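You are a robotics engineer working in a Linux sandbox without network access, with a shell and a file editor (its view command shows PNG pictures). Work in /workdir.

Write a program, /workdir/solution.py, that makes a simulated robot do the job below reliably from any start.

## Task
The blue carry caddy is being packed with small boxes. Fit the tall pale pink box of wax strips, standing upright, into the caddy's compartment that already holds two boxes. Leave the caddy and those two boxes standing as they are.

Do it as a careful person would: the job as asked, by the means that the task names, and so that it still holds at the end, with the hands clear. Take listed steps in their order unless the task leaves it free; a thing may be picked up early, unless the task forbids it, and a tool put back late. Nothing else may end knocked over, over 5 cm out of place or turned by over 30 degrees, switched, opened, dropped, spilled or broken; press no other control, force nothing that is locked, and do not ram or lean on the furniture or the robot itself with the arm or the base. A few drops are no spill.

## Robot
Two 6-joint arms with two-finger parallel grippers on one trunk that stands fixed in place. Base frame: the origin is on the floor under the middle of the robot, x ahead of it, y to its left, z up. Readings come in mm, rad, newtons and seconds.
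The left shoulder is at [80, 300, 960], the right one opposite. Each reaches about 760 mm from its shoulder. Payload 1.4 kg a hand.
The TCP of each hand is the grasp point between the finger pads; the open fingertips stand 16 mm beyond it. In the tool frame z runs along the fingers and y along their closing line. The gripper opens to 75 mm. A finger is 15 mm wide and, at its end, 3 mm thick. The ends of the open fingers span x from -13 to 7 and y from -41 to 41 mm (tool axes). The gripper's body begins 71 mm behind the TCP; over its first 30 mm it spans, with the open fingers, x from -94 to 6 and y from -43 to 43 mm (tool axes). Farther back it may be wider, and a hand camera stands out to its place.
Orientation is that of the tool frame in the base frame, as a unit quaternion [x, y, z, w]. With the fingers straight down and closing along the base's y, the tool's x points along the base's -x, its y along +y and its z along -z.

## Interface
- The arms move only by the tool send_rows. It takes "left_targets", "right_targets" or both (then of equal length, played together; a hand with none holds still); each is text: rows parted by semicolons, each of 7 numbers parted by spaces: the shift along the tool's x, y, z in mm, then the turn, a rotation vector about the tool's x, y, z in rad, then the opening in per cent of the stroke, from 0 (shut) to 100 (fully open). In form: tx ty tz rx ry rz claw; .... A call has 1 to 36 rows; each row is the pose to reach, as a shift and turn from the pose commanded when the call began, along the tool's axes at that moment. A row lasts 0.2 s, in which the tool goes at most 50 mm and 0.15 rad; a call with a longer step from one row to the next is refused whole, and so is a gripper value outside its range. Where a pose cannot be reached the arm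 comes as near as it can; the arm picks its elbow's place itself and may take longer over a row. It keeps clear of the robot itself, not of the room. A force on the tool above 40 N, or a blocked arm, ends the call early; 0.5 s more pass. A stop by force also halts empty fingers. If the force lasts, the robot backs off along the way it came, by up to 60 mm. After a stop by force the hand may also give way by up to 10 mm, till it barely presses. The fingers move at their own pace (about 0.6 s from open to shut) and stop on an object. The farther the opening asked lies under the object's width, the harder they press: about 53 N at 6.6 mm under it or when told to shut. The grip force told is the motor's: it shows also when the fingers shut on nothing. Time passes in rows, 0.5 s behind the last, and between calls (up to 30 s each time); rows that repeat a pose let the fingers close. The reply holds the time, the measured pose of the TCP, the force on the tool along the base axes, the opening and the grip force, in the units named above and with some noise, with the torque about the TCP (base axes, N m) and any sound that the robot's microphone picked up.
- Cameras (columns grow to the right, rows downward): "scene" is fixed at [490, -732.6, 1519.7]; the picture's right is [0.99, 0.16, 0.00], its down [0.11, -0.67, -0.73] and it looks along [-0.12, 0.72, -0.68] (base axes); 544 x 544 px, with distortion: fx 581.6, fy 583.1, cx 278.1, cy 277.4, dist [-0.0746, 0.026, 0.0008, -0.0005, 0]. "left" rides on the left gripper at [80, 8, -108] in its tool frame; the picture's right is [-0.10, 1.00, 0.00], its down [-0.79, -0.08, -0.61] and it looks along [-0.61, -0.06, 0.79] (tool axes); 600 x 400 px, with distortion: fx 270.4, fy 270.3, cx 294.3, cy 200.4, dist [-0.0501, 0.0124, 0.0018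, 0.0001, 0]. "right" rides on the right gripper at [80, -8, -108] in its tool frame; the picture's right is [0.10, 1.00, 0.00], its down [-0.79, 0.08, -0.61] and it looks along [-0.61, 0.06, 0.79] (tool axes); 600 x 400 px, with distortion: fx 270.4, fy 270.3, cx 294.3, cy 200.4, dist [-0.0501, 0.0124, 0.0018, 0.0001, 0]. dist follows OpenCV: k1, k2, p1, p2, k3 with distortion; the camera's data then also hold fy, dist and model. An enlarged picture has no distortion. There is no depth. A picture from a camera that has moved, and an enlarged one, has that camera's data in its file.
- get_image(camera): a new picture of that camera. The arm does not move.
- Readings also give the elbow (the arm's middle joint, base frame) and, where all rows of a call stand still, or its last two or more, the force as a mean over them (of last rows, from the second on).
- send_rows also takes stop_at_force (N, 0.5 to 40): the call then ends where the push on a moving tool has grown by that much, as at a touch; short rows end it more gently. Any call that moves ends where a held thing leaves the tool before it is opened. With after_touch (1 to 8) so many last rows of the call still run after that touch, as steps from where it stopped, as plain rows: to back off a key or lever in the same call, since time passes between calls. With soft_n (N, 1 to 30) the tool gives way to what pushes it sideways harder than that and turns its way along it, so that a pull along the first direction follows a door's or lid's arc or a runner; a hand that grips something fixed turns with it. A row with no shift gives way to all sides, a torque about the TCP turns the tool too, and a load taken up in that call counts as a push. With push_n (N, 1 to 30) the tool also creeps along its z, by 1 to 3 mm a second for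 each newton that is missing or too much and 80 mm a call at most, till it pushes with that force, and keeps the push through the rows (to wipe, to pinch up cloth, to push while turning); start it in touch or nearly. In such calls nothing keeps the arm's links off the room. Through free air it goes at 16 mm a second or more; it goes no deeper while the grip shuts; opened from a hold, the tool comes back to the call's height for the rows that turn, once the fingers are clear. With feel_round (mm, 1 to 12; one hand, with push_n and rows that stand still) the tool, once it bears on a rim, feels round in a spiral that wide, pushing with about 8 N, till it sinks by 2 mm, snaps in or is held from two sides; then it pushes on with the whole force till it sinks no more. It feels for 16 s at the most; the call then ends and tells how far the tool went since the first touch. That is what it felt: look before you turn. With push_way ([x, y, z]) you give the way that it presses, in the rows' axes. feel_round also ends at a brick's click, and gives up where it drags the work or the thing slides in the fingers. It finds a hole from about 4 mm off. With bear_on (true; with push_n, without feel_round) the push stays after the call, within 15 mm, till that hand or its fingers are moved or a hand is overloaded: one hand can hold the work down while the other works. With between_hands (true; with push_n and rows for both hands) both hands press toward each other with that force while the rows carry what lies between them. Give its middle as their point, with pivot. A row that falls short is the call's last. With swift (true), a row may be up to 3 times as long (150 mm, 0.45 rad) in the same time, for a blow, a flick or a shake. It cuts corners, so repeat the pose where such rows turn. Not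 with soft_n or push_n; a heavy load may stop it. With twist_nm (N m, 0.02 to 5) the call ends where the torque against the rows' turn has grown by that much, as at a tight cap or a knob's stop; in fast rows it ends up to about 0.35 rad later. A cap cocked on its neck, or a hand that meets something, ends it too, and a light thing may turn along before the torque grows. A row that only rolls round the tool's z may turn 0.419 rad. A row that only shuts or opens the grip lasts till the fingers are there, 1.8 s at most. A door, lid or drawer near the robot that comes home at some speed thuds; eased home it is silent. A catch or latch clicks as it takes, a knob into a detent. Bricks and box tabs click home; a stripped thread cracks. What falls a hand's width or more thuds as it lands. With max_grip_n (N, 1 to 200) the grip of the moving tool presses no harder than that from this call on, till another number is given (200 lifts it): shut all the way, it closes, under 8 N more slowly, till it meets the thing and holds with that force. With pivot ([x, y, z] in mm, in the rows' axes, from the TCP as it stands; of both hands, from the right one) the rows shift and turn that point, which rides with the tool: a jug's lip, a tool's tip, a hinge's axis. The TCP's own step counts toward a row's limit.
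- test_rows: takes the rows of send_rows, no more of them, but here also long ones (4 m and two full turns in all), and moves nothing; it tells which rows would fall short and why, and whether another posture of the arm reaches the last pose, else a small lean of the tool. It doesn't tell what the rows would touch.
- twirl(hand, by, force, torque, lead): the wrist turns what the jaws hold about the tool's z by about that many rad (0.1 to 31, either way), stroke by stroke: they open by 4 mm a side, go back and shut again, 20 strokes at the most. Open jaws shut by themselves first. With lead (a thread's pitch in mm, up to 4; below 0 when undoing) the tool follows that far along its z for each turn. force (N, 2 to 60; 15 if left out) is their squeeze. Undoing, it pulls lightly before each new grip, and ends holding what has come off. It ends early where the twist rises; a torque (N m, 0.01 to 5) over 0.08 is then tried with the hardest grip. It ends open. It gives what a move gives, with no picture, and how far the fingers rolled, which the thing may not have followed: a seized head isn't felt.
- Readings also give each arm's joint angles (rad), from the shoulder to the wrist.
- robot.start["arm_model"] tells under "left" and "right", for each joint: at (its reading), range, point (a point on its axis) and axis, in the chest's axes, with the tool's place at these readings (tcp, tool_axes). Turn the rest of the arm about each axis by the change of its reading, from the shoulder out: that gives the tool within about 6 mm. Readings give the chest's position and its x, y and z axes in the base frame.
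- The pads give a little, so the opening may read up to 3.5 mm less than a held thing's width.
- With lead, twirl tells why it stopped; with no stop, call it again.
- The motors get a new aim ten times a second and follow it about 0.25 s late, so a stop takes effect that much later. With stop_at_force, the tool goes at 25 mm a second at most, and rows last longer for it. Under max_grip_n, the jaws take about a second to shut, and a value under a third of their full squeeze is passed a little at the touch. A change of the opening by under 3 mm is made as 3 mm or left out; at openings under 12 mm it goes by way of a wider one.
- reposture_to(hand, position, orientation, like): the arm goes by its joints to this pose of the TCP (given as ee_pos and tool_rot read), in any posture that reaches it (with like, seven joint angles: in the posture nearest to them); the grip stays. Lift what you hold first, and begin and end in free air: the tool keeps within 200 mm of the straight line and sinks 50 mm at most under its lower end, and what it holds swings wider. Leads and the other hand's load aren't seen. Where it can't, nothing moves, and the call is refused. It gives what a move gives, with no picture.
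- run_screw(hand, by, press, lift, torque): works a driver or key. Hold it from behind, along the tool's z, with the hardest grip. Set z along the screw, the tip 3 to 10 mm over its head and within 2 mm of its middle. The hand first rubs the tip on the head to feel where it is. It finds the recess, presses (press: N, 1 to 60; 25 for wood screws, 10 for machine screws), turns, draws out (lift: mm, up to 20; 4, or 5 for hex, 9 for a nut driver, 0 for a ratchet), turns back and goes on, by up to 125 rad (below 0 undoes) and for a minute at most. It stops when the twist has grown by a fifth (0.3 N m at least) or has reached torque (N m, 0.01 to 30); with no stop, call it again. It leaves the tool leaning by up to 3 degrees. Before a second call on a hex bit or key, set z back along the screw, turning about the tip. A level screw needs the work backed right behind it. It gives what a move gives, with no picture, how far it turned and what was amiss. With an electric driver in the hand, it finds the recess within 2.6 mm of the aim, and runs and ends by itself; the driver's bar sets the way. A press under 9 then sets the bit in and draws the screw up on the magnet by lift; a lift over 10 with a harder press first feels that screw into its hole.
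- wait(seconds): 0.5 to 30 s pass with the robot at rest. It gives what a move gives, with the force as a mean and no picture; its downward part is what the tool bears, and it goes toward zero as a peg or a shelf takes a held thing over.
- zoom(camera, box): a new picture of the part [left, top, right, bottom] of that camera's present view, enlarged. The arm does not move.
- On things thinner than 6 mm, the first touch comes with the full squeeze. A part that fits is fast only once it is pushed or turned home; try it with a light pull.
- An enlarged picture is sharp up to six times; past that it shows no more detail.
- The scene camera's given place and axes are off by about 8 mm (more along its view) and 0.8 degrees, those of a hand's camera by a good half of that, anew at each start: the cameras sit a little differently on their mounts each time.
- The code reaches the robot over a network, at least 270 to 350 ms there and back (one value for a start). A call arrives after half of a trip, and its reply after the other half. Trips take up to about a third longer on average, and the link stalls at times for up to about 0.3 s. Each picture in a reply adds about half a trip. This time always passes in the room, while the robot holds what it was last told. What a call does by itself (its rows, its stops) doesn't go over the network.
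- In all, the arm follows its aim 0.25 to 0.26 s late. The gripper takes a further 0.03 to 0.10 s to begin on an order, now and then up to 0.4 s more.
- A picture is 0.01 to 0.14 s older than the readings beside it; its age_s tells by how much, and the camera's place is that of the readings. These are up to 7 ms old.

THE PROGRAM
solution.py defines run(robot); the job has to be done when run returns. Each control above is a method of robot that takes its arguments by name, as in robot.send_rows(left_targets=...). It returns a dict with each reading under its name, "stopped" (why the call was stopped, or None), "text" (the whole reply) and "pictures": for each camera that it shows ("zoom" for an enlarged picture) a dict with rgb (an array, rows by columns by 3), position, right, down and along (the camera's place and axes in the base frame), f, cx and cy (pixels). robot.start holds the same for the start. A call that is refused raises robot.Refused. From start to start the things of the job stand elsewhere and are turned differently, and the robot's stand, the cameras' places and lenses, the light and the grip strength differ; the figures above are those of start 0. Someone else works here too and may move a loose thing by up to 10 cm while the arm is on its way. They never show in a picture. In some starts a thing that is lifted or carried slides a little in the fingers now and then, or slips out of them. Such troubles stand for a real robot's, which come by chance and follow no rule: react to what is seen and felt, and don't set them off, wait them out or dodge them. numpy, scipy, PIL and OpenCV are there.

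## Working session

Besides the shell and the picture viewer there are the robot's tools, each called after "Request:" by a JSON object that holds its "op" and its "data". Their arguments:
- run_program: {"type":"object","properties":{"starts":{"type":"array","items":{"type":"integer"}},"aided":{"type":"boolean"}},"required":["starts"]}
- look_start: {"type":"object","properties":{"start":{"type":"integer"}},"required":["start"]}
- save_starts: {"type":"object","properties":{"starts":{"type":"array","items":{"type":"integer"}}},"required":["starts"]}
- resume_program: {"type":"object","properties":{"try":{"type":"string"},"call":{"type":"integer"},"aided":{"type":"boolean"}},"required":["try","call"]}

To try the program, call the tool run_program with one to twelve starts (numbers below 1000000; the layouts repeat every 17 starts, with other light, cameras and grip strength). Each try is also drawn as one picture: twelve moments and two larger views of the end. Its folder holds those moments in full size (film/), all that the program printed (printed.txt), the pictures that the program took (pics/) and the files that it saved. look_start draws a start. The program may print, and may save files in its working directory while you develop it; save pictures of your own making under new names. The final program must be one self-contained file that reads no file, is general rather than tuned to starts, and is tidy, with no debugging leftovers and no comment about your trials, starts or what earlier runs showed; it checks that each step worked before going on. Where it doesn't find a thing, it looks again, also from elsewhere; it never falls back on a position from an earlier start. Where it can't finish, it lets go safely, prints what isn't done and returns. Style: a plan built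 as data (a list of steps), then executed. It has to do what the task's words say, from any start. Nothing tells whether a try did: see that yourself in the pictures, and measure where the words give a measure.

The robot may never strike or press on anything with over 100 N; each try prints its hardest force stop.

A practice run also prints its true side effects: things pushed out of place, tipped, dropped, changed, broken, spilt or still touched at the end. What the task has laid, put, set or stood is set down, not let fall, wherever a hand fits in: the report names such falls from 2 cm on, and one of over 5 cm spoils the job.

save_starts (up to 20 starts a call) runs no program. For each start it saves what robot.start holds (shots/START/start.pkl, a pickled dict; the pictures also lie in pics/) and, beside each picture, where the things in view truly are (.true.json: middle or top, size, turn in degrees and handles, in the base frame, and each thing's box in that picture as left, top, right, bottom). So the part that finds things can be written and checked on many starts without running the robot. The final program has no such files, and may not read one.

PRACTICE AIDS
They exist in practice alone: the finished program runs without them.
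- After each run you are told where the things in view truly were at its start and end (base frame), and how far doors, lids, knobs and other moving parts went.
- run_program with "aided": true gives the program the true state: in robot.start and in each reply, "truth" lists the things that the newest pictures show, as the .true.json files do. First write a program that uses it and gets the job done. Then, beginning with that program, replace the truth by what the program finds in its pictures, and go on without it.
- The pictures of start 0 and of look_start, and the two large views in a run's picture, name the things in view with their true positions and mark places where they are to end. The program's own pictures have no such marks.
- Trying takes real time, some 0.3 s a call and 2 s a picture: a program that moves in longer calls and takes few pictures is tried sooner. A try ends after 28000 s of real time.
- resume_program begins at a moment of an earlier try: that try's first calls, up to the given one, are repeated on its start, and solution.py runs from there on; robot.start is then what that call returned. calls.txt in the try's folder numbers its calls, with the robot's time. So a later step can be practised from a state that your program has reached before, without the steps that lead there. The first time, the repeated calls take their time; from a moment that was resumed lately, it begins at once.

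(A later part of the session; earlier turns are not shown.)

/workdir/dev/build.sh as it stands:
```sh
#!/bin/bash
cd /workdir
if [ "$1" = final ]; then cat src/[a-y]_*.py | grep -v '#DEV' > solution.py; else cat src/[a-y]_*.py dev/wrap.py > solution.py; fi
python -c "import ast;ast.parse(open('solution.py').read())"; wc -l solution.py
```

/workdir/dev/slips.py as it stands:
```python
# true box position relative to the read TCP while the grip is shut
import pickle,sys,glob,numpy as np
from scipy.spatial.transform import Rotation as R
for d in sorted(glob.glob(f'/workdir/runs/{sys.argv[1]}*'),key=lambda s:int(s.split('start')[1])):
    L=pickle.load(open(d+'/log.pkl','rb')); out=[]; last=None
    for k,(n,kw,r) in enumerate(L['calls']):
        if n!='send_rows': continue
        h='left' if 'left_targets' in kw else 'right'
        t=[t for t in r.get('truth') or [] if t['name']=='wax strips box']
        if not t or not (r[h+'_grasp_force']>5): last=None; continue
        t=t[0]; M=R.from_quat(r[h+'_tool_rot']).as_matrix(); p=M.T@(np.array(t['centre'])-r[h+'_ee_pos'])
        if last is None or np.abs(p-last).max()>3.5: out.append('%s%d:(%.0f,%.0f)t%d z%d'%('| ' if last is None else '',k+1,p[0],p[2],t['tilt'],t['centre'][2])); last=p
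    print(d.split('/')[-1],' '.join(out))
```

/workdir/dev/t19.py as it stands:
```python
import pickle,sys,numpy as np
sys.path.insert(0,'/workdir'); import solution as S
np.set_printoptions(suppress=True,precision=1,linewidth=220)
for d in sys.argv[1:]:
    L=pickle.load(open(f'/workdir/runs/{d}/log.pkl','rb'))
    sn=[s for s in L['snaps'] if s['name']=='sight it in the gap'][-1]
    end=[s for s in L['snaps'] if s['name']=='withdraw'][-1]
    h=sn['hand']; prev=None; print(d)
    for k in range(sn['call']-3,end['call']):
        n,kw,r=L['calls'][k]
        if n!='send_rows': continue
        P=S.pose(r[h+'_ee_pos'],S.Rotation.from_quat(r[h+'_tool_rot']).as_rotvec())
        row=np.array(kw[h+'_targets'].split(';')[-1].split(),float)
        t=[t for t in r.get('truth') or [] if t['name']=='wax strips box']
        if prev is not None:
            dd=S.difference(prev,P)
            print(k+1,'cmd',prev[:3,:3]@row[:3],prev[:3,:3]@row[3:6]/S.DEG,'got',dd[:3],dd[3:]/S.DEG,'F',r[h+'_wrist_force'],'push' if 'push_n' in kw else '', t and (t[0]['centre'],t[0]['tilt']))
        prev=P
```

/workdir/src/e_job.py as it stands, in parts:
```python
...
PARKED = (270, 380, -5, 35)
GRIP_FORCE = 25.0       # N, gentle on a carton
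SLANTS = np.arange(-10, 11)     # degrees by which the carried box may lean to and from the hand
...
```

Request:
{"op": "run_program", "data": {"starts": [24,46,71,72,73], "aided": true}}

```text
start 24: the program ran to its end; ended at 161 s after 89 calls; force stops 0; side effects: none; picture: runs/017_start24/film.png
truly, at the start (base frame, mm): wax strips box middle [508.0, 28.0, 917.0], turned 34.0 degrees; washing machine start button middle [332.0, 275.0, 760.0], slid to -0.0 (shut 0.0, open 2.0); tumble dryer power button middle [312.0, -260.0, 760.0], slid to -0.0 (shut 0.0, open 2.0); washing machine power button middle [332.0, 380.0, 760.0], slid to -0.0 (shut 0.0, open 2.0); spray bottle middle [520.0, 400.0, 985.0], turned -90.0 degrees; tumble dryer program dial middle [304.0, -105.0, 776.0], turned to 0.0 degrees (shut 0.0, open 315.0); tumble dryer water tank middle [386.0, 78.0, 768.0], slid to 0.0 (shut 0.0, open 200.0); cotton buds box middle [651.0, -280.0, 896.0], turned -90.0 degrees; washing machine program dial middle [324.0, 535.0, 776.0], turned to 0.0 degrees (shut 0.0, open 315.0); carry caddy middle [710.0, -170.0, 955.0], turned -90.0 degrees; cotton buds box middle [651.0, -60.0, 896.0], turned -90.0 degrees; contact lenses box middle [763.0, 110.0, 875.0], turned -90.0 degrees; squeegee middle [600.0, 650.0, 862.0], turned -90.0 degrees
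truly, at the end (base frame, mm): wax strips box middle [658.0, -168.0, 921.0], turned 0.0 degrees; spray bottle trigger middle [520.0, 437.0, 1075.0], turned to -0.0 degrees (shut 0.0, open 20.0); spray bottle middle [520.0, 400.0, 985.0], turned -90.0 degrees; washing machine power button middle [332.0, 380.0, 760.0], slid to -0.0 (shut 0.0, open 2.0); tumble dryer power button middle [312.0, -260.0, 760.0], slid to -0.0 (shut 0.0, open 2.0); tumble dryer program dial middle [304.0, -105.0, 776.0], turned to 0.0 degrees (shut 0.0, open 315.0); washing machine start button middle [332.0, 275.0, 760.0], slid to -0.0 (shut 0.0, open 2.0); washing machine program dial middle [324.0, 535.0, 776.0], turned to 0.0 degrees (shut 0.0, open 315.0); tumble dryer start button middle [312.0, -365.0, 760.0], slid to -0.0 (shut 0.0, open 2.0); cotton buds box middle [652.0, -280.0, 896.0], turned -90.0 degrees
truly, parts that move: washing machine start button slides from 0 (shut) to 2 (open) mm: -0 at the start, -0 to -0 on the way, -0 at the end; tumble dryer power button slides from 0 (shut) to 2 (open) mm: -0 at the start, -0 to -0 on the way, -0 at the end; washing machine power button slides from 0 (shut) to 2 (open) mm: -0 at the start, -0 to -0 on the way, -0 at the end; tumble dryer program dial turns from 0 (shut) to 315 (open) degrees: 0 at the start, 0 to 0 on the way, 0 at the end; tumble dryer water tank slides from 0 (shut) to 200 (open) mm: 0 at the start, 0 to 0 on the way, 0 at the end; washing machine program dial turns from 0 (shut) to 315 (open) degrees: 0 at the start, 0 to 0 on the way, 0 at the end; tumble dryer start button slides from 0 (shut) to 2 (open) mm: -0 at the start, -0 to -0 on the way, -0 at the end; spray bottle trigger turns from 0 (shut) to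 20 (open) degrees: -0 at the start, -0 to -0 on the way, -0 at the end
Could not keep hold of the box: the box has slid too far in the fingers.
Done: the box of wax strips stands between the two boxes in the caddy.

start 46: the program ran to its end; ended at 98 s after 53 calls; force stops 0; side effects: none; picture: runs/017_start46/film.png
truly, at the start (base frame, mm): wax strips box middle [406.0, 157.0, 917.0], turned -44.0 degrees; caddy top [555.0, -70.0, 854.0], turned -90.0 degrees; tumble dryer start button middle [362.0, -265.0, 760.0], slid to -0.0 (shut 0.0, open 2.0); washing machine start button middle [382.0, 375.0, 760.0], slid to -0.0 (shut 0.0, open 2.0); tumble dryer water tank middle [436.0, 178.0, 768.0], slid to 0.0 (shut 0.0, open 200.0); tumble dryer power button middle [362.0, -160.0, 760.0], slid to -0.0 (shut 0.0, open 2.0); cotton buds box middle [555.0, -180.0, 896.0], turned -90.0 degrees; washing machine power button middle [382.0, 480.0, 760.0], slid to -0.0 (shut 0.0, open 2.0); spray bottle middle [570.0, 500.0, 985.0], turned -90.0 degrees; contact lenses box middle [667.0, 210.0, 875.0], turned -90.0 degrees; cotton buds box middle [555.0, 40.0, 896.0], turned -90.0 degrees; carry caddy middle [614.0, -70.0, 955.0], turned -90.0 degrees; tumble dryer program dial middle [354.0, -5.0, 776.0], turned to 0.0 degrees (shut 0.0, open 315.0); washing machine program dial middle [374.0, 635.0, 776.0], turned to 0.0 degrees (shut 0.0, open 315.0)
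truly, at the end (base frame, mm): wax strips box middle [562.0, -77.0, 921.0], turned -29.0 degrees; caddy top [556.0, -70.0, 854.0], turned -90.0 degrees; spray bottle trigger middle [570.0, 537.0, 1075.0], turned to -0.0 degrees (shut 0.0, open 20.0); tumble dryer power button middle [362.0, -160.0, 760.0], slid to -0.0 (shut 0.0, open 2.0); cotton buds box middle [556.0, -180.0, 896.0], turned -90.0 degrees; washing machine start button middle [382.0, 375.0, 760.0], slid to -0.0 (shut 0.0, open 2.0); spray bottle middle [570.0, 500.0, 985.0], turned -90.0 degrees; washing machine power button middle [382.0, 480.0, 760.0], slid to -0.0 (shut 0.0, open 2.0); tumble dryer program dial middle [354.0, -5.0, 776.0], turned to 0.0 degrees (shut 0.0, open 315.0); tumble dryer water tank middle [436.0, 178.0, 768.0], slid to 0.0 (shut 0.0, open 200.0); carry caddy middle [614.0, -70.0, 955.0], turned -90.0 degrees; washing machine program dial middle [374.0, 635.0, 776.0], turned to 0.0 degrees (shut 0.0, open 315.0); cotton buds box middle [556.0, 40.0, 896.0], turned -90.0 degrees
truly, parts that move: tumble dryer start button slides from 0 (shut) to 2 (open) mm: -0 at the start, -0 to -0 on the way, -0 at the end; washing machine start button slides from 0 (shut) to 2 (open) mm: -0 at the start, -0 to -0 on the way, -0 at the end; tumble dryer water tank slides from 0 (shut) to 200 (open) mm: 0 at the start, 0 to 0 on the way, 0 at the end; tumble dryer power button slides from 0 (shut) to 2 (open) mm: -0 at the start, -0 to -0 on the way, -0 at the end; washing machine power button slides from 0 (shut) to 2 (open) mm: -0 at the start, -0 to -0 on the way, -0 at the end; tumble dryer program dial turns from 0 (shut) to 315 (open) degrees: 0 at the start, 0 to 0 on the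 way, 0 at the end; washing machine program dial turns from 0 (shut) to 315 (open) degrees: 0 at the start, 0 to 0 on the way, 0 at the end; spray bottle trigger turns from 0 (shut) to 20 (open) degrees: -0 at the start, -0 to -0 on the way, -0 at the end
Done: the box of wax strips stands between the two boxes in the caddy.

start 71: the program ran to its end; ended at 155 s after 85 calls; force stops 0; side effects: none; picture: runs/017_start71/film.png
truly, at the start (base frame, mm): wax strips box middle [368.0, 223.0, 917.0], turned -19.0 degrees; caddy top [574.0, -120.0, 854.0], turned -90.0 degrees; spray bottle middle [470.0, 450.0, 985.0], turned -90.0 degrees; cotton buds box middle [574.0, -230.0, 896.0], turned -90.0 degrees; tumble dryer water tank middle [336.0, 128.0, 768.0], slid to 0.0 (shut 0.0, open 200.0); carry caddy middle [633.0, -120.0, 955.0], turned -90.0 degrees; tumble dryer program dial middle [254.0, -55.0, 776.0], turned to 0.0 degrees (shut 0.0, open 315.0); contact lenses box middle [686.0, 160.0, 875.0], turned -90.0 degrees; washing machine program dial middle [274.0, 585.0, 776.0], turned to 0.0 degrees (shut 0.0, open 315.0); cotton buds box middle [574.0, -10.0, 896.0], turned -90.0 degrees; squeegee middle [550.0, 700.0, 862.0], turned -90.0 degrees; tumble dryer cord middle [830.0, -187.0, 878.0]
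truly, at the end (base frame, mm): wax strips box middle [578.0, -116.0, 921.0], turned -1.0 degrees; caddy top [575.0, -120.0, 854.0], turned -90.0 degrees; spray bottle trigger middle [470.0, 487.0, 1075.0], turned to -0.0 degrees (shut 0.0, open 20.0); spray bottle middle [470.0, 450.0, 985.0], turned -90.0 degrees; tumble dryer power button middle [262.0, -210.0, 760.0], slid to -0.0 (shut 0.0, open 2.0); washing machine power button middle [282.0, 430.0, 760.0], slid to -0.0 (shut 0.0, open 2.0); tumble dryer start button middle [262.0, -315.0, 760.0], slid to -0.0 (shut 0.0, open 2.0); tumble dryer program dial middle [254.0, -55.0, 776.0], turned to 0.0 degrees (shut 0.0, open 315.0); cotton buds box middle [575.0, -230.0, 896.0], turned -90.0 degrees; washing machine program dial middle [274.0, 585.0, 776.0], turned to 0.0 degrees (shut 0.0, open 315.0); carry caddy middle [633.0, -120.0, 955.0], turned -90.0 degrees; tumble dryer water tank middle [336.0, 128.0, 768.0], slid to 0.0 (shut 0.0, open 200.0); cotton buds box middle [575.0, -10.0, 896.0], turned -90.0 degrees
truly, parts that move: tumble dryer water tank slides from 0 (shut) to 200 (open) mm: 0 at the start, 0 to 0 on the way, 0 at the end; tumble dryer program dial turns from 0 (shut) to 315 (open) degrees: 0 at the start, 0 to 0 on the way, 0 at the end; washing machine program dial turns from 0 (shut) to 315 (open) degrees: 0 at the start, 0 to 0 on the way, 0 at the end; tumble dryer start button slides from 0 (shut) to 2 (open) mm: -0 at the start, -0 to -0 on the way, -0 at the end; tumble dryer power button slides from 0 (shut) to 2 (open) mm: -0 at the start, -0 to -0 on the way, -0 at the end; spray bottle trigger turns from 0 (shut) to 20 (open) degrees: -0 at the start, -0 to -0 on the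 way, -0 at the end; washing machine start button slides from 0 (shut) to 2 (open) mm: -0 at the start, -0 to -0 on the way, -0 at the end; washing machine power button slides from 0 (shut) to 2 (open) mm: -0 at the start, -0 to -0 on the way, -0 at the end
Done: the box of wax strips stands between the two boxes in the caddy.

start 72: the program ran to its end; ended at 105 s after 56 calls; force stops 0; side effects: none; picture: runs/017_start72/film.png
truly, at the start (base frame, mm): wax strips box middle [367.0, 199.0, 917.0], turned 177.0 degrees; caddy top [538.0, -70.0, 854.0], turned -90.0 degrees; tumble dryer start button middle [262.0, -265.0, 760.0], slid to -0.0 (shut 0.0, open 2.0); tumble dryer water tank middle [336.0, 178.0, 768.0], slid to 0.0 (shut 0.0, open 200.0); tumble dryer power button middle [262.0, -160.0, 760.0], slid to -0.0 (shut 0.0, open 2.0); spray bottle middle [470.0, 500.0, 985.0], turned -90.0 degrees; cotton buds box middle [538.0, -180.0, 896.0], turned -90.0 degrees; contact lenses box middle [650.0, 210.0, 875.0], turned -90.0 degrees; cotton buds box middle [538.0, 40.0, 896.0], turned -90.0 degrees; spray bottle trigger middle [470.0, 537.0, 1075.0], turned to -0.0 degrees (shut 0.0, open 20.0); tumble dryer program dial middle [254.0, -5.0, 776.0], turned to 0.0 degrees (shut 0.0, open 315.0); washing machine program dial middle [274.0, 635.0, 776.0], turned to 0.0 degrees (shut 0.0, open 315.0); carry caddy middle [597.0, -70.0, 955.0], turned -90.0 degrees
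truly, at the end (base frame, mm): wax strips box middle [541.0, -76.0, 921.0], turned 153.0 degrees; spray bottle trigger middle [470.0, 537.0, 1075.0], turned to -0.0 degrees (shut 0.0, open 20.0); spray bottle middle [470.0, 500.0, 985.0], turned -90.0 degrees; cotton buds box middle [539.0, -180.0, 896.0], turned -90.0 degrees; tumble dryer power button middle [262.0, -160.0, 760.0], slid to -0.0 (shut 0.0, open 2.0); washing machine power button middle [282.0, 480.0, 760.0], slid to -0.0 (shut 0.0, open 2.0); tumble dryer water tank middle [336.0, 178.0, 768.0], slid to 0.0 (shut 0.0, open 200.0); tumble dryer program dial middle [254.0, -5.0, 776.0], turned to 0.0 degrees (shut 0.0, open 315.0); carry caddy middle [597.0, -70.0, 955.0], turned -90.0 degrees; washing machine program dial middle [274.0, 635.0, 776.0], turned to 0.0 degrees (shut 0.0, open 315.0); cotton buds box middle [539.0, 40.0, 896.0], turned -90.0 degrees
truly, parts that move: tumble dryer start button slides from 0 (shut) to 2 (open) mm: -0 at the start, -0 to -0 on the way, -0 at the end; tumble dryer water tank slides from 0 (shut) to 200 (open) mm: 0 at the start, 0 to 0 on the way, 0 at the end; tumble dryer power button slides from 0 (shut) to 2 (open) mm: -0 at the start, -0 to -0 on the way, -0 at the end; spray bottle trigger turns from 0 (shut) to 20 (open) degrees: -0 at the start, -0 to -0 on the way, -0 at the end; tumble dryer program dial turns from 0 (shut) to 315 (open) degrees: 0 at the start, 0 to 0 on the way, 0 at the end; washing machine program dial turns from 0 (shut) to 315 (open) degrees: 0 at the start, 0 to 0 on the way, 0 at the end; washing machine start button slides from 0 (shut) to 2 (open) mm: -0 at the start, -0 to -0 on the way, -0 at the end; washing machine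 power button slides from 0 (shut) to 2 (open) mm: -0 at the start, -0 to -0 on the way, -0 at the end
Done: the box of wax strips stands between the two boxes in the caddy.

start 73: the program ran to its end; ended at 166 s after 89 calls; force stops 0; side effects: none; picture: runs/017_start73/film.png
truly, at the start (base frame, mm): wax strips box middle [540.0, 151.0, 917.0], turned -160.0 degrees; caddy top [625.0, -170.0, 854.0], turned -90.0 degrees; washing machine start button middle [332.0, 275.0, 760.0], slid to -0.0 (shut 0.0, open 2.0); tumble dryer power button middle [312.0, -260.0, 760.0], slid to -0.0 (shut 0.0, open 2.0); washing machine power button middle [332.0, 380.0, 760.0], slid to -0.0 (shut 0.0, open 2.0); spray bottle middle [520.0, 400.0, 985.0], turned -90.0 degrees; cotton buds box middle [625.0, -280.0, 896.0], turned -90.0 degrees; tumble dryer program dial middle [304.0, -105.0, 776.0], turned to 0.0 degrees (shut 0.0, open 315.0); tumble dryer water tank middle [386.0, 78.0, 768.0], slid to 0.0 (shut 0.0, open 200.0); carry caddy middle [684.0, -170.0, 955.0], turned -90.0 degrees; cotton buds box middle [625.0, -60.0, 896.0], turned -90.0 degrees; contact lenses box middle [737.0, 110.0, 875.0], turned -90.0 degrees; squeegee middle [600.0, 650.0, 862.0], turned -90.0 degrees
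truly, at the end (base frame, mm): wax strips box middle [633.0, -165.0, 921.0], turned -159.0 degrees; caddy top [625.0, -170.0, 854.0], turned -90.0 degrees; spray bottle trigger middle [520.0, 437.0, 1075.0], turned to -0.0 degrees (shut 0.0, open 20.0); spray bottle middle [520.0, 400.0, 985.0], turned -90.0 degrees; tumble dryer power button middle [312.0, -260.0, 760.0], slid to -0.0 (shut 0.0, open 2.0); tumble dryer program dial middle [304.0, -105.0, 776.0], turned to 0.0 degrees (shut 0.0, open 315.0); washing machine power button middle [332.0, 380.0, 760.0], slid to -0.0 (shut 0.0, open 2.0); washing machine start button middle [332.0, 275.0, 760.0], slid to -0.0 (shut 0.0, open 2.0); washing machine program dial middle [324.0, 535.0, 776.0], turned to 0.0 degrees (shut 0.0, open 315.0); tumble dryer start button middle [312.0, -365.0, 760.0], slid to -0.0 (shut 0.0, open 2.0); cotton buds box middle [626.0, -280.0, 896.0], turned -90.0 degrees; cotton buds box middle [625.0, -60.0, 896.0], turned -90.0 degrees
truly, parts that move: washing machine start button slides from 0 (shut) to 2 (open) mm: -0 at the start, -0 to -0 on the way, -0 at the end; tumble dryer power button slides from 0 (shut) to 2 (open) mm: -0 at the start, -0 to -0 on the way, -0 at the end; washing machine power button slides from 0 (shut) to 2 (open) mm: -0 at the start, -0 to -0 on the way, -0 at the end; tumble dryer program dial turns from 0 (shut) to 315 (open) degrees: 0 at the start, 0 to 0 on the way, 0 at the end; tumble dryer water tank slides from 0 (shut) to 200 (open) mm: 0 at the start, 0 to 0 on the way, 0 at the end; tumble dryer start button slides from 0 (shut) to 2 (open) mm: -0 at the start, -0 to -0 on the way, -0 at the end; spray bottle trigger turns from 0 (shut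) to 20 (open) degrees: -0 at the start, -0 to -0 on the way, -0 at the end; washing machine program dial turns from 0 (shut) to 315 (open) degrees: 0 at the start, 0 to 0 on the way, 0 at the end
Done: the box of wax strips stands between the two boxes in the caddy.
```

```bash
cd /workdir/dev; python slips.py 017; python t19.py 017_start24 017_start46 017_start71 017_start72 017_start73 | grep -E 'start|push|cmd \[ *-?0\. +-?0\. +0\.\]' | cut -c1-170
```

```text
017_start24 | 24:(44,8)t1 z918 27:(57,29)t19 z1037 | 63:(45,9)t0 z918 69:(43,11)t1 z1077
017_start46 | 26:(37,10)t0 z918 32:(40,15)t3 z1077
017_start71 | 26:(7,22)t0 z918 32:(7,26)t2 z992 | 60:(39,17)t1 z918 66:(36,16)t2 z1071
017_start72 | 26:(25,8)t0 z918 35:(28,10)t0 z1078 43:(29,10)t1 z958
017_start73 | 26:(17,29)t0 z918 | 63:(29,15)t1 z918 72:(27,14)t1 z1084
017_start24
81 cmd [0. 0. 0.] [0. 0. 0.] got [  0.7  -0.2 -14.7] [ 0.1 -0.4 -0.1] F [-4.9, -0.8, 2.9] push ([652.0, -170.0, 922.0], 0)
82 cmd [0. 0. 0.] [0. 0. 0.] got [2.5 0.7 1.1] [ 0.4 -1.2 -0. ] F [3.1, 0.4, 3.2] push ([656.0, -169.0, 922.0], 2)
83 cmd [0. 0. 0.] [0. 0. 0.] got [ 0.  -0.2 -2.7] [0.  0.3 0.2] F [-0.6, 0.2, 1.6]  ([658.0, -168.0, 921.0], 0)
017_start46
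42 cmd [0. 0. 0.] [0. 0. 0.] got [ -0.3   0.7 -11.6] [-0.4 -0.3 -0. ] F [2.9, -3.2, 0.0] push ([554.0, -70.0, 929.0], 1)
43 cmd [0. 0. 0.] [0. 0. 0.] got [ 1.  -0.5 -6.7] [-0.6 -0.8  0. ] F [-0.6, 1.3, 0.9] push ([555.0, -71.0, 923.0], 1)
44 cmd [0. 0. 0.] [0. 0. 0.] got [ 2.6 -2.   0.4] [-1.1 -1.4  0.1] F [0.6, -1.7, 3.8] push ([559.0, -73.0, 923.0], 3)
45 cmd [0. 0. 0.] [0. 0. 0.] got [-0.2 -1.   0.6] [-0.   0.  -0.2] F [0.5, -1.6, 0.0]  ([562.0, -77.0, 921.0], 0)
017_start71
77 cmd [0. 0. 0.] [0. 0. 0.] got [  0.5  -0.1 -16.5] [ 0.2 -0.2 -0. ] F [-0.2, -0.3, 1.3] push ([573.0, -118.0, 924.0], 1)
78 cmd [0. 0. 0.] [0. 0. 0.] got [ 2.4  1.4 -2.5] [ 0.5 -0.9  0. ] F [2.6, 1.3, 2.9] push ([577.0, -117.0, 922.0], 1)
79 cmd [0. 0. 0.] [0. 0. 0.] got [ 0.1 -0.2 -0.6] [0.  0.1 0. ] F [-2.1, -0.6, 2.2]  ([578.0, -116.0, 921.0], 0)
017_start72
45 cmd [0. 0. 0.] [0. 0. 0.] got [  0.3  -1.1 -10.1] [-0.5 -0.5  0.1] F [0.0, 0.5, 1.3] push ([533.0, -69.0, 938.0], 1)
46 cmd [0. 0. 0.] [0. 0. 0.] got [  1.5   0.  -15.9] [-0.1 -0.1 -0.1] F [1.3, -1.8, 2.4] push ([534.0, -70.0, 923.0], 2)
47 cmd [0. 0. 0.] [0. 0. 0.] got [ 1.6 -2.1  0.7] [-0.8 -0.9 -0. ] F [0.9, 0.7, 3.7] push ([537.0, -73.0, 923.0], 3)
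48 cmd [0. 0. 0.] [0. 0. 0.] got [ 0.2  0.1 -0.2] [-0.1  0.   0.1] F [-2.0, 1.0, 3.0]  ([541.0, -76.0, 921.0], 0)
017_start73
80 cmd [0. 0. 0.] [0. 0. 0.] got [ -0.1  -0.1 -17.9] [0. 0. 0.] F [-2.4, -0.6, 2.3] push ([625.0, -167.0, 928.0], 0)
81 cmd [0. 0. 0.] [0. 0. 0.] got [ 2.1  0.8 -6.1] [ 0.1 -0.9 -0.2] F [-0.4, 0.0, 1.8] push ([628.0, -167.0, 922.0], 1)
82 cmd [0. 0. 0.] [0. 0. 0.] got [1.8 0.9 0.2] [ 0.2 -0.9  0. ] F [0.3, 0.1, 4.0] push ([631.0, -166.0, 923.0], 2)
83 cmd [0. 0. 0.] [0. 0. 0.] got [-0.6 -0.7 -3.9] [ 0.2  0.4 -0.1] F [-0.3, 0.3, 2.2]  ([633.0, -165.0, 921.0], 0)
```

View /workdir/runs/017_start73/film.png

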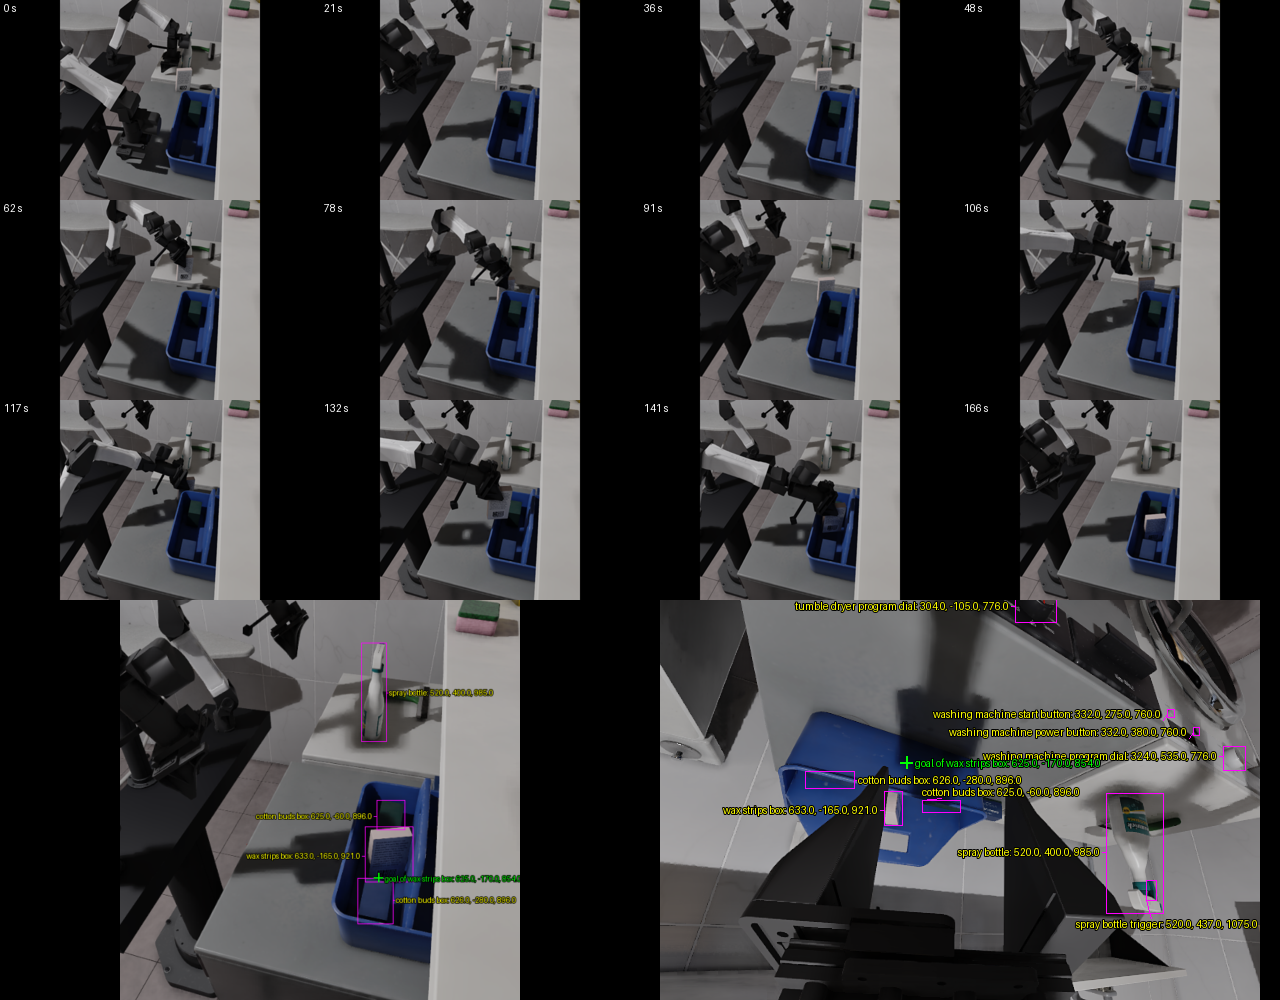

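```bash
cd /workdir; cp -r src dev/src_017; dev/build.sh final; awk 'length>120{print FILENAME": "FNR": "length}' solution.py; grep -n -i -E 'DEV|note\(|snap|shown|truth|pickle|open\(|start [0-9]|trial|debug' solution.py; python - <<'E'
import ast,collections,re
src=open('/workdir/solution.py').read(); tree=ast.parse(src)
names=collections.Counter(re.findall(r'[A-Za-z_][A-Za-z_0-9]*',src))
defs=[n.name for n in ast.walk(tree) if isinstance(n,(ast.FunctionDef,ast.ClassDef))]+[t.id for n in ast.walk(tree) if isinstance(n,ast.Assign) for tt in n.targets for t in ast.walk(tt) if isinstance(t,ast.Name)]
print('used once:',sorted({d for d in defs if names[d]<2}))
for f in ast.walk(tree):
    if isinstance(f,ast.FunctionDef):
        st={n.id for n in ast.walk(f) if isinstance(n,ast.Name) and isinstance(n.ctx,ast.Store)}|{a.arg for a in f.args.args}
        ld={n.id for n in ast.walk(f) if isinstance(n,ast.Name) and isinstance(n.ctx,ast.Load)}
        if st-ld-{'_','self'}: print(f.name,st-ld-{'_','self'})
E
grep -n -B3 -A1 '^# ------' solution.py | cut -c1-100 | head -60; md5sum solution.py
```

```text
1068 solution.py
199:    """Standard deviations of a pose: along, and (in degrees) about, the three axes."""
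435:        shown = np.choose(((facing > 0) @ self.BORDERS.T).astype(int), (0, 1, 0.5))
440:        weight = shown * np.sqrt(np.linalg.norm(run, axis=2))
used once: ['__call__']
30-    """A step did not work out."""
31-
32-
33:# ---------------------------------------------------------------- poses and shapes
34-
--
193-                    spacing=50)
194-
195-
196:# ---------------------------------------------------------------- fitting shapes to pictures
197-
--
474-                  for slide, swing in corners(range(0, 49, 12), range(-28, 29, 14))]
475-    return best_fit([view], candidates, (14, 10, 7, 5, 3, 2), merit, screens=screens)[0].pose
476-
477:# ---------------------------------------------------------------- choosing a way to carry the b
478-
--
603-                best, merit = first, both
604-    return best
605-
606:# ---------------------------------------------------------------- the arms
607-
--
701-        self.mount = view.pose
702-
703-
704:# ---------------------------------------------------------------- the job
705-
--
978-        self.transfer = self.transfer._replace(target=aloof(self.transfer.source, nearer, 0), in
979-
980-
981:# ---------------------------------------------------------------- the plan
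982-
6e414568cf867d3759ea628089626142  solution.py
```

```bash
cd /workdir; echo >> src/b_vision.py; echo >> src/c_plan.py; sed -i 's/# N, gentle on a carton/# N, firm without crushing a carton/' src/e_job.py; dev/build.sh final; grep -n -B2 '^# ------' solution.py | grep -c -- '-$'; grep -n GRIP_FORCE solution.py; md5sum solution.py; cp solution.py dev/final_a.py
```

```text
1070 solution.py
17
710:GRIP_FORCE = 25.0       # N, firm without crushing a carton
885:        self.arm.open_to(0, max_grip_n=GRIP_FORCE)
bf1693d7c02a6d9314ed5cf5c34a843a  solution.py
```

Request:
{"op": "run_program", "data": {"starts": [102,103,104,105,106,107,108,109,110,111,112,113]}}

```text
start 102: the program ran to its end; ended at 89 s after 49 calls; force stops 0; side effects: none; picture: runs/018_start102/film.png
truly, at the start (base frame, mm): wax strips box middle [411.0, 9.0, 917.0], turned 164.0 degrees; caddy top [541.0, -201.0, 854.0], turned -90.0 degrees; tumble dryer start button middle [312.0, -315.0, 760.0], slid to -0.0 (shut 0.0, open 2.0); washing machine start button middle [332.0, 325.0, 760.0], slid to -0.0 (shut 0.0, open 2.0); tumble dryer power button middle [312.0, -210.0, 760.0], slid to -0.0 (shut 0.0, open 2.0); washing machine power button middle [332.0, 430.0, 760.0], slid to -0.0 (shut 0.0, open 2.0); spray bottle middle [520.0, 450.0, 985.0], turned -90.0 degrees; tumble dryer water tank middle [386.0, 128.0, 768.0], slid to 0.0 (shut 0.0, open 200.0); cotton buds box middle [541.0, -311.0, 896.0], turned -90.0 degrees; tumble dryer program dial middle [304.0, -55.0, 776.0], turned to 0.0 degrees (shut 0.0, open 315.0); spray bottle trigger middle [520.0, 487.0, 1075.0], turned to -0.0 degrees (shut 0.0, open 20.0); carry caddy middle [600.0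, -201.0, 955.0], turned -90.0 degrees; cotton buds box middle [541.0, -91.0, 896.0], turned -90.0 degrees; contact lenses box middle [653.0, 79.0, 875.0], turned -90.0 degrees
truly, at the end (base frame, mm): wax strips box middle [546.0, -199.0, 921.0], turned 180.0 degrees; caddy top [542.0, -201.0, 854.0], turned -90.0 degrees; spray bottle trigger middle [520.0, 487.0, 1075.0], turned to -0.0 degrees (shut 0.0, open 20.0); spray bottle middle [520.0, 450.0, 985.0], turned -90.0 degrees; tumble dryer power button middle [312.0, -210.0, 760.0], slid to -0.0 (shut 0.0, open 2.0); cotton buds box middle [542.0, -311.0, 896.0], turned -90.0 degrees; washing machine start button middle [332.0, 325.0, 760.0], slid to -0.0 (shut 0.0, open 2.0); washing machine power button middle [332.0, 430.0, 760.0], slid to -0.0 (shut 0.0, open 2.0); tumble dryer start button middle [312.0, -315.0, 760.0], slid to -0.0 (shut 0.0, open 2.0); cotton buds box middle [542.0, -91.0, 896.0], turned -90.0 degrees; tumble dryer program dial middle [304.0, -55.0, 776.0], turned to 0.0 degrees (shut 0.0, open 315.0); carry caddy middle [600.0, -201.0, 955.0], turned -90.0 degrees; washing machine program dial middle [324.0, 585.0, 776.0], turned to 0.0 degrees (shut 0.0, open 315.0); tumble dryer water tank middle [386.0, 128.0, 768.0], slid to 0.0 (shut 0.0, open 200.0)
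truly, parts that move: tumble dryer start button slides from 0 (shut) to 2 (open) mm: -0 at the start, -0 to -0 on the way, -0 at the end; washing machine start button slides from 0 (shut) to 2 (open) mm: -0 at the start, -0 to -0 on the way, -0 at the end; tumble dryer power button slides from 0 (shut) to 2 (open) mm: -0 at the start, -0 to -0 on the way, -0 at the end; washing machine power button slides from 0 (shut) to 2 (open) mm: -0 at the start, -0 to -0 on the way, -0 at the end; tumble dryer water tank slides from 0 (shut) to 200 (open) mm: 0 at the start, 0 to 0 on the way, 0 at the end; tumble dryer program dial turns from 0 (shut) to 315 (open) degrees: 0 at the start, 0 to 0 on the way, 0 at the end; spray bottle trigger turns from 0 (shut) to 20 (open) degrees: -0 at the start, -0 to -0 on the way, -0 at the end; washing machine program dial turns from 0 (shut) to 315 (open) degrees: 0 at the start, 0 to 0 on the way, 0 at the end
Done: the box of wax strips stands between the two boxes in the caddy.

start 103: the program ran to its end; ended at 169 s after 96 calls; force stops 0; side effects: none; picture: runs/018_start103/film.png
truly, at the start (base frame, mm): wax strips box middle [418.0, 120.0, 917.0], turned 69.0 degrees; caddy top [534.0, -120.0, 854.0], turned -90.0 degrees; tumble dryer start button middle [262.0, -315.0, 760.0], slid to -0.0 (shut 0.0, open 2.0); tumble dryer power button middle [262.0, -210.0, 760.0], slid to -0.0 (shut 0.0, open 2.0); spray bottle middle [470.0, 450.0, 985.0], turned -90.0 degrees; cotton buds box middle [534.0, -230.0, 896.0], turned -90.0 degrees; tumble dryer program dial middle [254.0, -55.0, 776.0], turned to 0.0 degrees (shut 0.0, open 315.0); contact lenses box middle [646.0, 160.0, 875.0],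 turned -90.0 degrees; cotton buds box middle [534.0, -10.0, 896.0], turned -90.0 degrees; carry caddy middle [593.0, -120.0, 955.0], turned -90.0 degrees; squeegee middle [550.0, 700.0, 862.0], turned -90.0 degrees
truly, at the end (base frame, mm): wax strips box middle [541.0, -117.0, 921.0], turned 31.0 degrees; caddy top [535.0, -120.0, 854.0], turned -90.0 degrees; spray bottle trigger middle [470.0, 487.0, 1075.0], turned to -0.0 degrees (shut 0.0, open 20.0); spray bottle middle [470.0, 450.0, 985.0], turned -90.0 degrees; cotton buds box middle [535.0, -230.0, 896.0], turned -90.0 degrees; tumble dryer power button middle [262.0, -210.0, 760.0], slid to -0.0 (shut 0.0, open 2.0); washing machine power button middle [282.0, 430.0, 760.0], slid to -0.0 (shut 0.0, open 2.0); tumble dryer start button middle [262.0, -315.0, 760.0], slid to -0.0 (shut 0.0, open 2.0); tumble dryer program dial middle [254.0, -55.0, 776.0], turned to 0.0 degrees (shut 0.0, open 315.0); washing machine program dial middle [274.0, 585.0, 776.0], turned to 0.0 degrees (shut 0.0, open 315.0); carry caddy middle [593.0, -120.0, 955.0], turned -90.0 degrees; cotton buds box middle [535.0, -10.0, 896.0], turned -90.0 degrees; tumble dryer water tank middle [336.0, 128.0, 768.0], slid to 0.0 (shut 0.0, open 200.0)
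truly, parts that move: tumble dryer start button slides from 0 (shut) to 2 (open) mm: -0 at the start, -0 to -0 on the way, -0 at the end; tumble dryer power button slides from 0 (shut) to 2 (open) mm: -0 at the start, -0 to -0 on the way, -0 at the end; tumble dryer program dial turns from 0 (shut) to 315 (open) degrees: 0 at the start, 0 to 0 on the way, 0 at the end; tumble dryer water tank slides from 0 (shut) to 200 (open) mm: 0 at the start, 0 to 0 on the way, 0 at the end; spray bottle trigger turns from 0 (shut) to 20 (open) degrees: -0 at the start, -0 to -0 on the way, -0 at the end; washing machine power button slides from 0 (shut) to 2 (open) mm: -0 at the start, -0 to -0 on the way, -0 at the end; washing machine program dial turns from 0 (shut) to 315 (open) degrees: 0 at the start, 0 to 0 on the way, 0 at the end
Could not keep hold of the box: the box has slid too far in the fingers.
Could not lift it clear: the right arm does not get where it should.
Could not lift it clear: the right arm does not get where it should.
Could not lift it clear: the right arm does not get where it should.
Done: the box of wax strips stands between the two boxes in the caddy.

start 104: the program ran to its end; ended at 88 s after 49 calls; force stops 0; side effects: none; picture: runs/018_start104/film.png
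truly, at the start (base frame, mm): wax strips box middle [411.0, 75.0, 917.0], turned 26.0 degrees; caddy top [503.0, -170.0, 854.0], turned -90.0 degrees; washing machine start button middle [382.0, 275.0, 760.0], slid to -0.0 (shut 0.0, open 2.0); tumble dryer power button middle [362.0, -260.0, 760.0], slid to -0.0 (shut 0.0, open 2.0); washing machine power button middle [382.0, 380.0, 760.0], slid to -0.0 (shut 0.0, open 2.0); tumble dryer start button middle [362.0, -365.0, 760.0], slid to -0.0 (shut 0.0, open 2.0); cotton buds box middle [503.0, -280.0, 896.0], turned -90.0 degrees; spray bottle middle [570.0, 400.0, 985.0], turned -90.0 degrees; tumble dryer program dial middle [354.0, -105.0, 776.0], turned to 0.0 degrees (shut 0.0, open 315.0); tumble dryer water tank middle [436.0, 78.0, 768.0], slid to 0.0 (shut 0.0, open 200.0); washing machine program dial middle [374.0, 535.0, 776.0], turned to 0.0 degrees (shut 0.0, open 315.0); carry caddy middle [562.0, -170.0, 955.0], turned -90.0 degrees; contact lenses box middle [615.0, 110.0, 875.0], turned -90.0 degrees; cotton buds box middle [503.0, -60.0, 896.0], turned -90.0 degrees; squeegee middle [650.0, 650.0, 862.0], turned -90.0 degrees
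truly, at the end (base frame, mm): wax strips box middle [506.0, -166.0, 921.0], turned 0.0 degrees; caddy top [504.0, -170.0, 854.0], turned -90.0 degrees; spray bottle trigger middle [570.0, 437.0, 1075.0], turned to -0.0 degrees (shut 0.0, open 20.0); cotton buds box middle [504.0, -280.0, 896.0], turned -90.0 degrees; spray bottle middle [570.0, 400.0, 985.0], turned -90.0 degrees; washing machine power button middle [382.0, 380.0, 760.0], slid to -0.0 (shut 0.0, open 2.0); tumble dryer power button middle [362.0, -260.0, 760.0], slid to -0.0 (shut 0.0, open 2.0); carry caddy middle [562.0, -170.0, 955.0], turned -90.0 degrees; cotton buds box middle [504.0, -60.0, 896.0], turned -90.0 degrees; tumble dryer program dial middle [354.0, -105.0, 776.0], turned to 0.0 degrees (shut 0.0, open 315.0); washing machine start button middle [382.0, 275.0, 760.0], slid to -0.0 (shut 0.0, open 2.0); washing machine program dial middle [374.0, 535.0, 776.0], turned to 0.0 degrees (shut 0.0, open 315.0); tumble dryer start button middle [362.0, -365.0, 760.0], slid to -0.0 (shut 0.0, open 2.0)
truly, parts that move: washing machine start button slides from 0 (shut) to 2 (open) mm: -0 at the start, -0 to -0 on the way, -0 at the end; tumble dryer power button slides from 0 (shut) to 2 (open) mm: -0 at the start, -0 to -0 on the way, -0 at the end; washing machine power button slides from 0 (shut) to 2 (open) mm: -0 at the start, -0 to -0 on the way, -0 at the end; tumble dryer start button slides from 0 (shut) to 2 (open) mm: -0 at the start, -0 to -0 on the way, -0 at the end; tumble dryer program dial turns from 0 (shut) to 315 (open) degrees: 0 at the start, 0 to 0 on the way, 0 at the end; tumble dryer water tank slides from 0 (shut) to 200 (open) mm: 0 at the start, 0 to 0 on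 the way, 0 at the end; washing machine program dial turns from 0 (shut) to 315 (open) degrees: 0 at the start, 0 to 0 on the way, 0 at the end; spray bottle trigger turns from 0 (shut) to 20 (open) degrees: -0 at the start, -0 to -0 on the way, -0 at the end
Done: the box of wax strips stands between the two boxes in the caddy.

start 105: the program ran to its end; ended at 301 s after 165 calls; force stops 0; side effects: none; picture: runs/018_start105/film.png
truly, at the start (base frame, mm): wax strips box middle [368.0, 223.0, 917.0], turned -19.0 degrees; caddy top [574.0, -120.0, 854.0], turned -90.0 degrees; spray bottle middle [470.0, 450.0, 985.0], turned -90.0 degrees; cotton buds box middle [574.0, -230.0, 896.0], turned -90.0 degrees; tumble dryer power button middle [262.0, -210.0, 760.0], slid to -0.0 (shut 0.0, open 2.0); tumble dryer water tank middle [336.0, 128.0, 768.0], slid to 0.0 (shut 0.0, open 200.0); spray bottle trigger middle [470.0, 487.0, 1075.0], turned to -0.0 degrees (shut 0.0, open 20.0); carry caddy middle [633.0, -120.0, 955.0], turned -90.0 degrees; tumble dryer program dial middle [254.0, -55.0, 776.0], turned to 0.0 degrees (shut 0.0, open 315.0); contact lenses box middle [686.0, 160.0, 875.0], turned -90.0 degrees; washing machine program dial middle [274.0, 585.0, 776.0], turned to 0.0 degrees (shut 0.0, open 315.0); cotton buds box middle [574.0, -10.0, 896.0], turned -90.0 degrees; squeegee middle [550.0, 700.0, 862.0], turned -90.0 degrees; tumble dryer cord middle [830.0, -187.0, 878.0]
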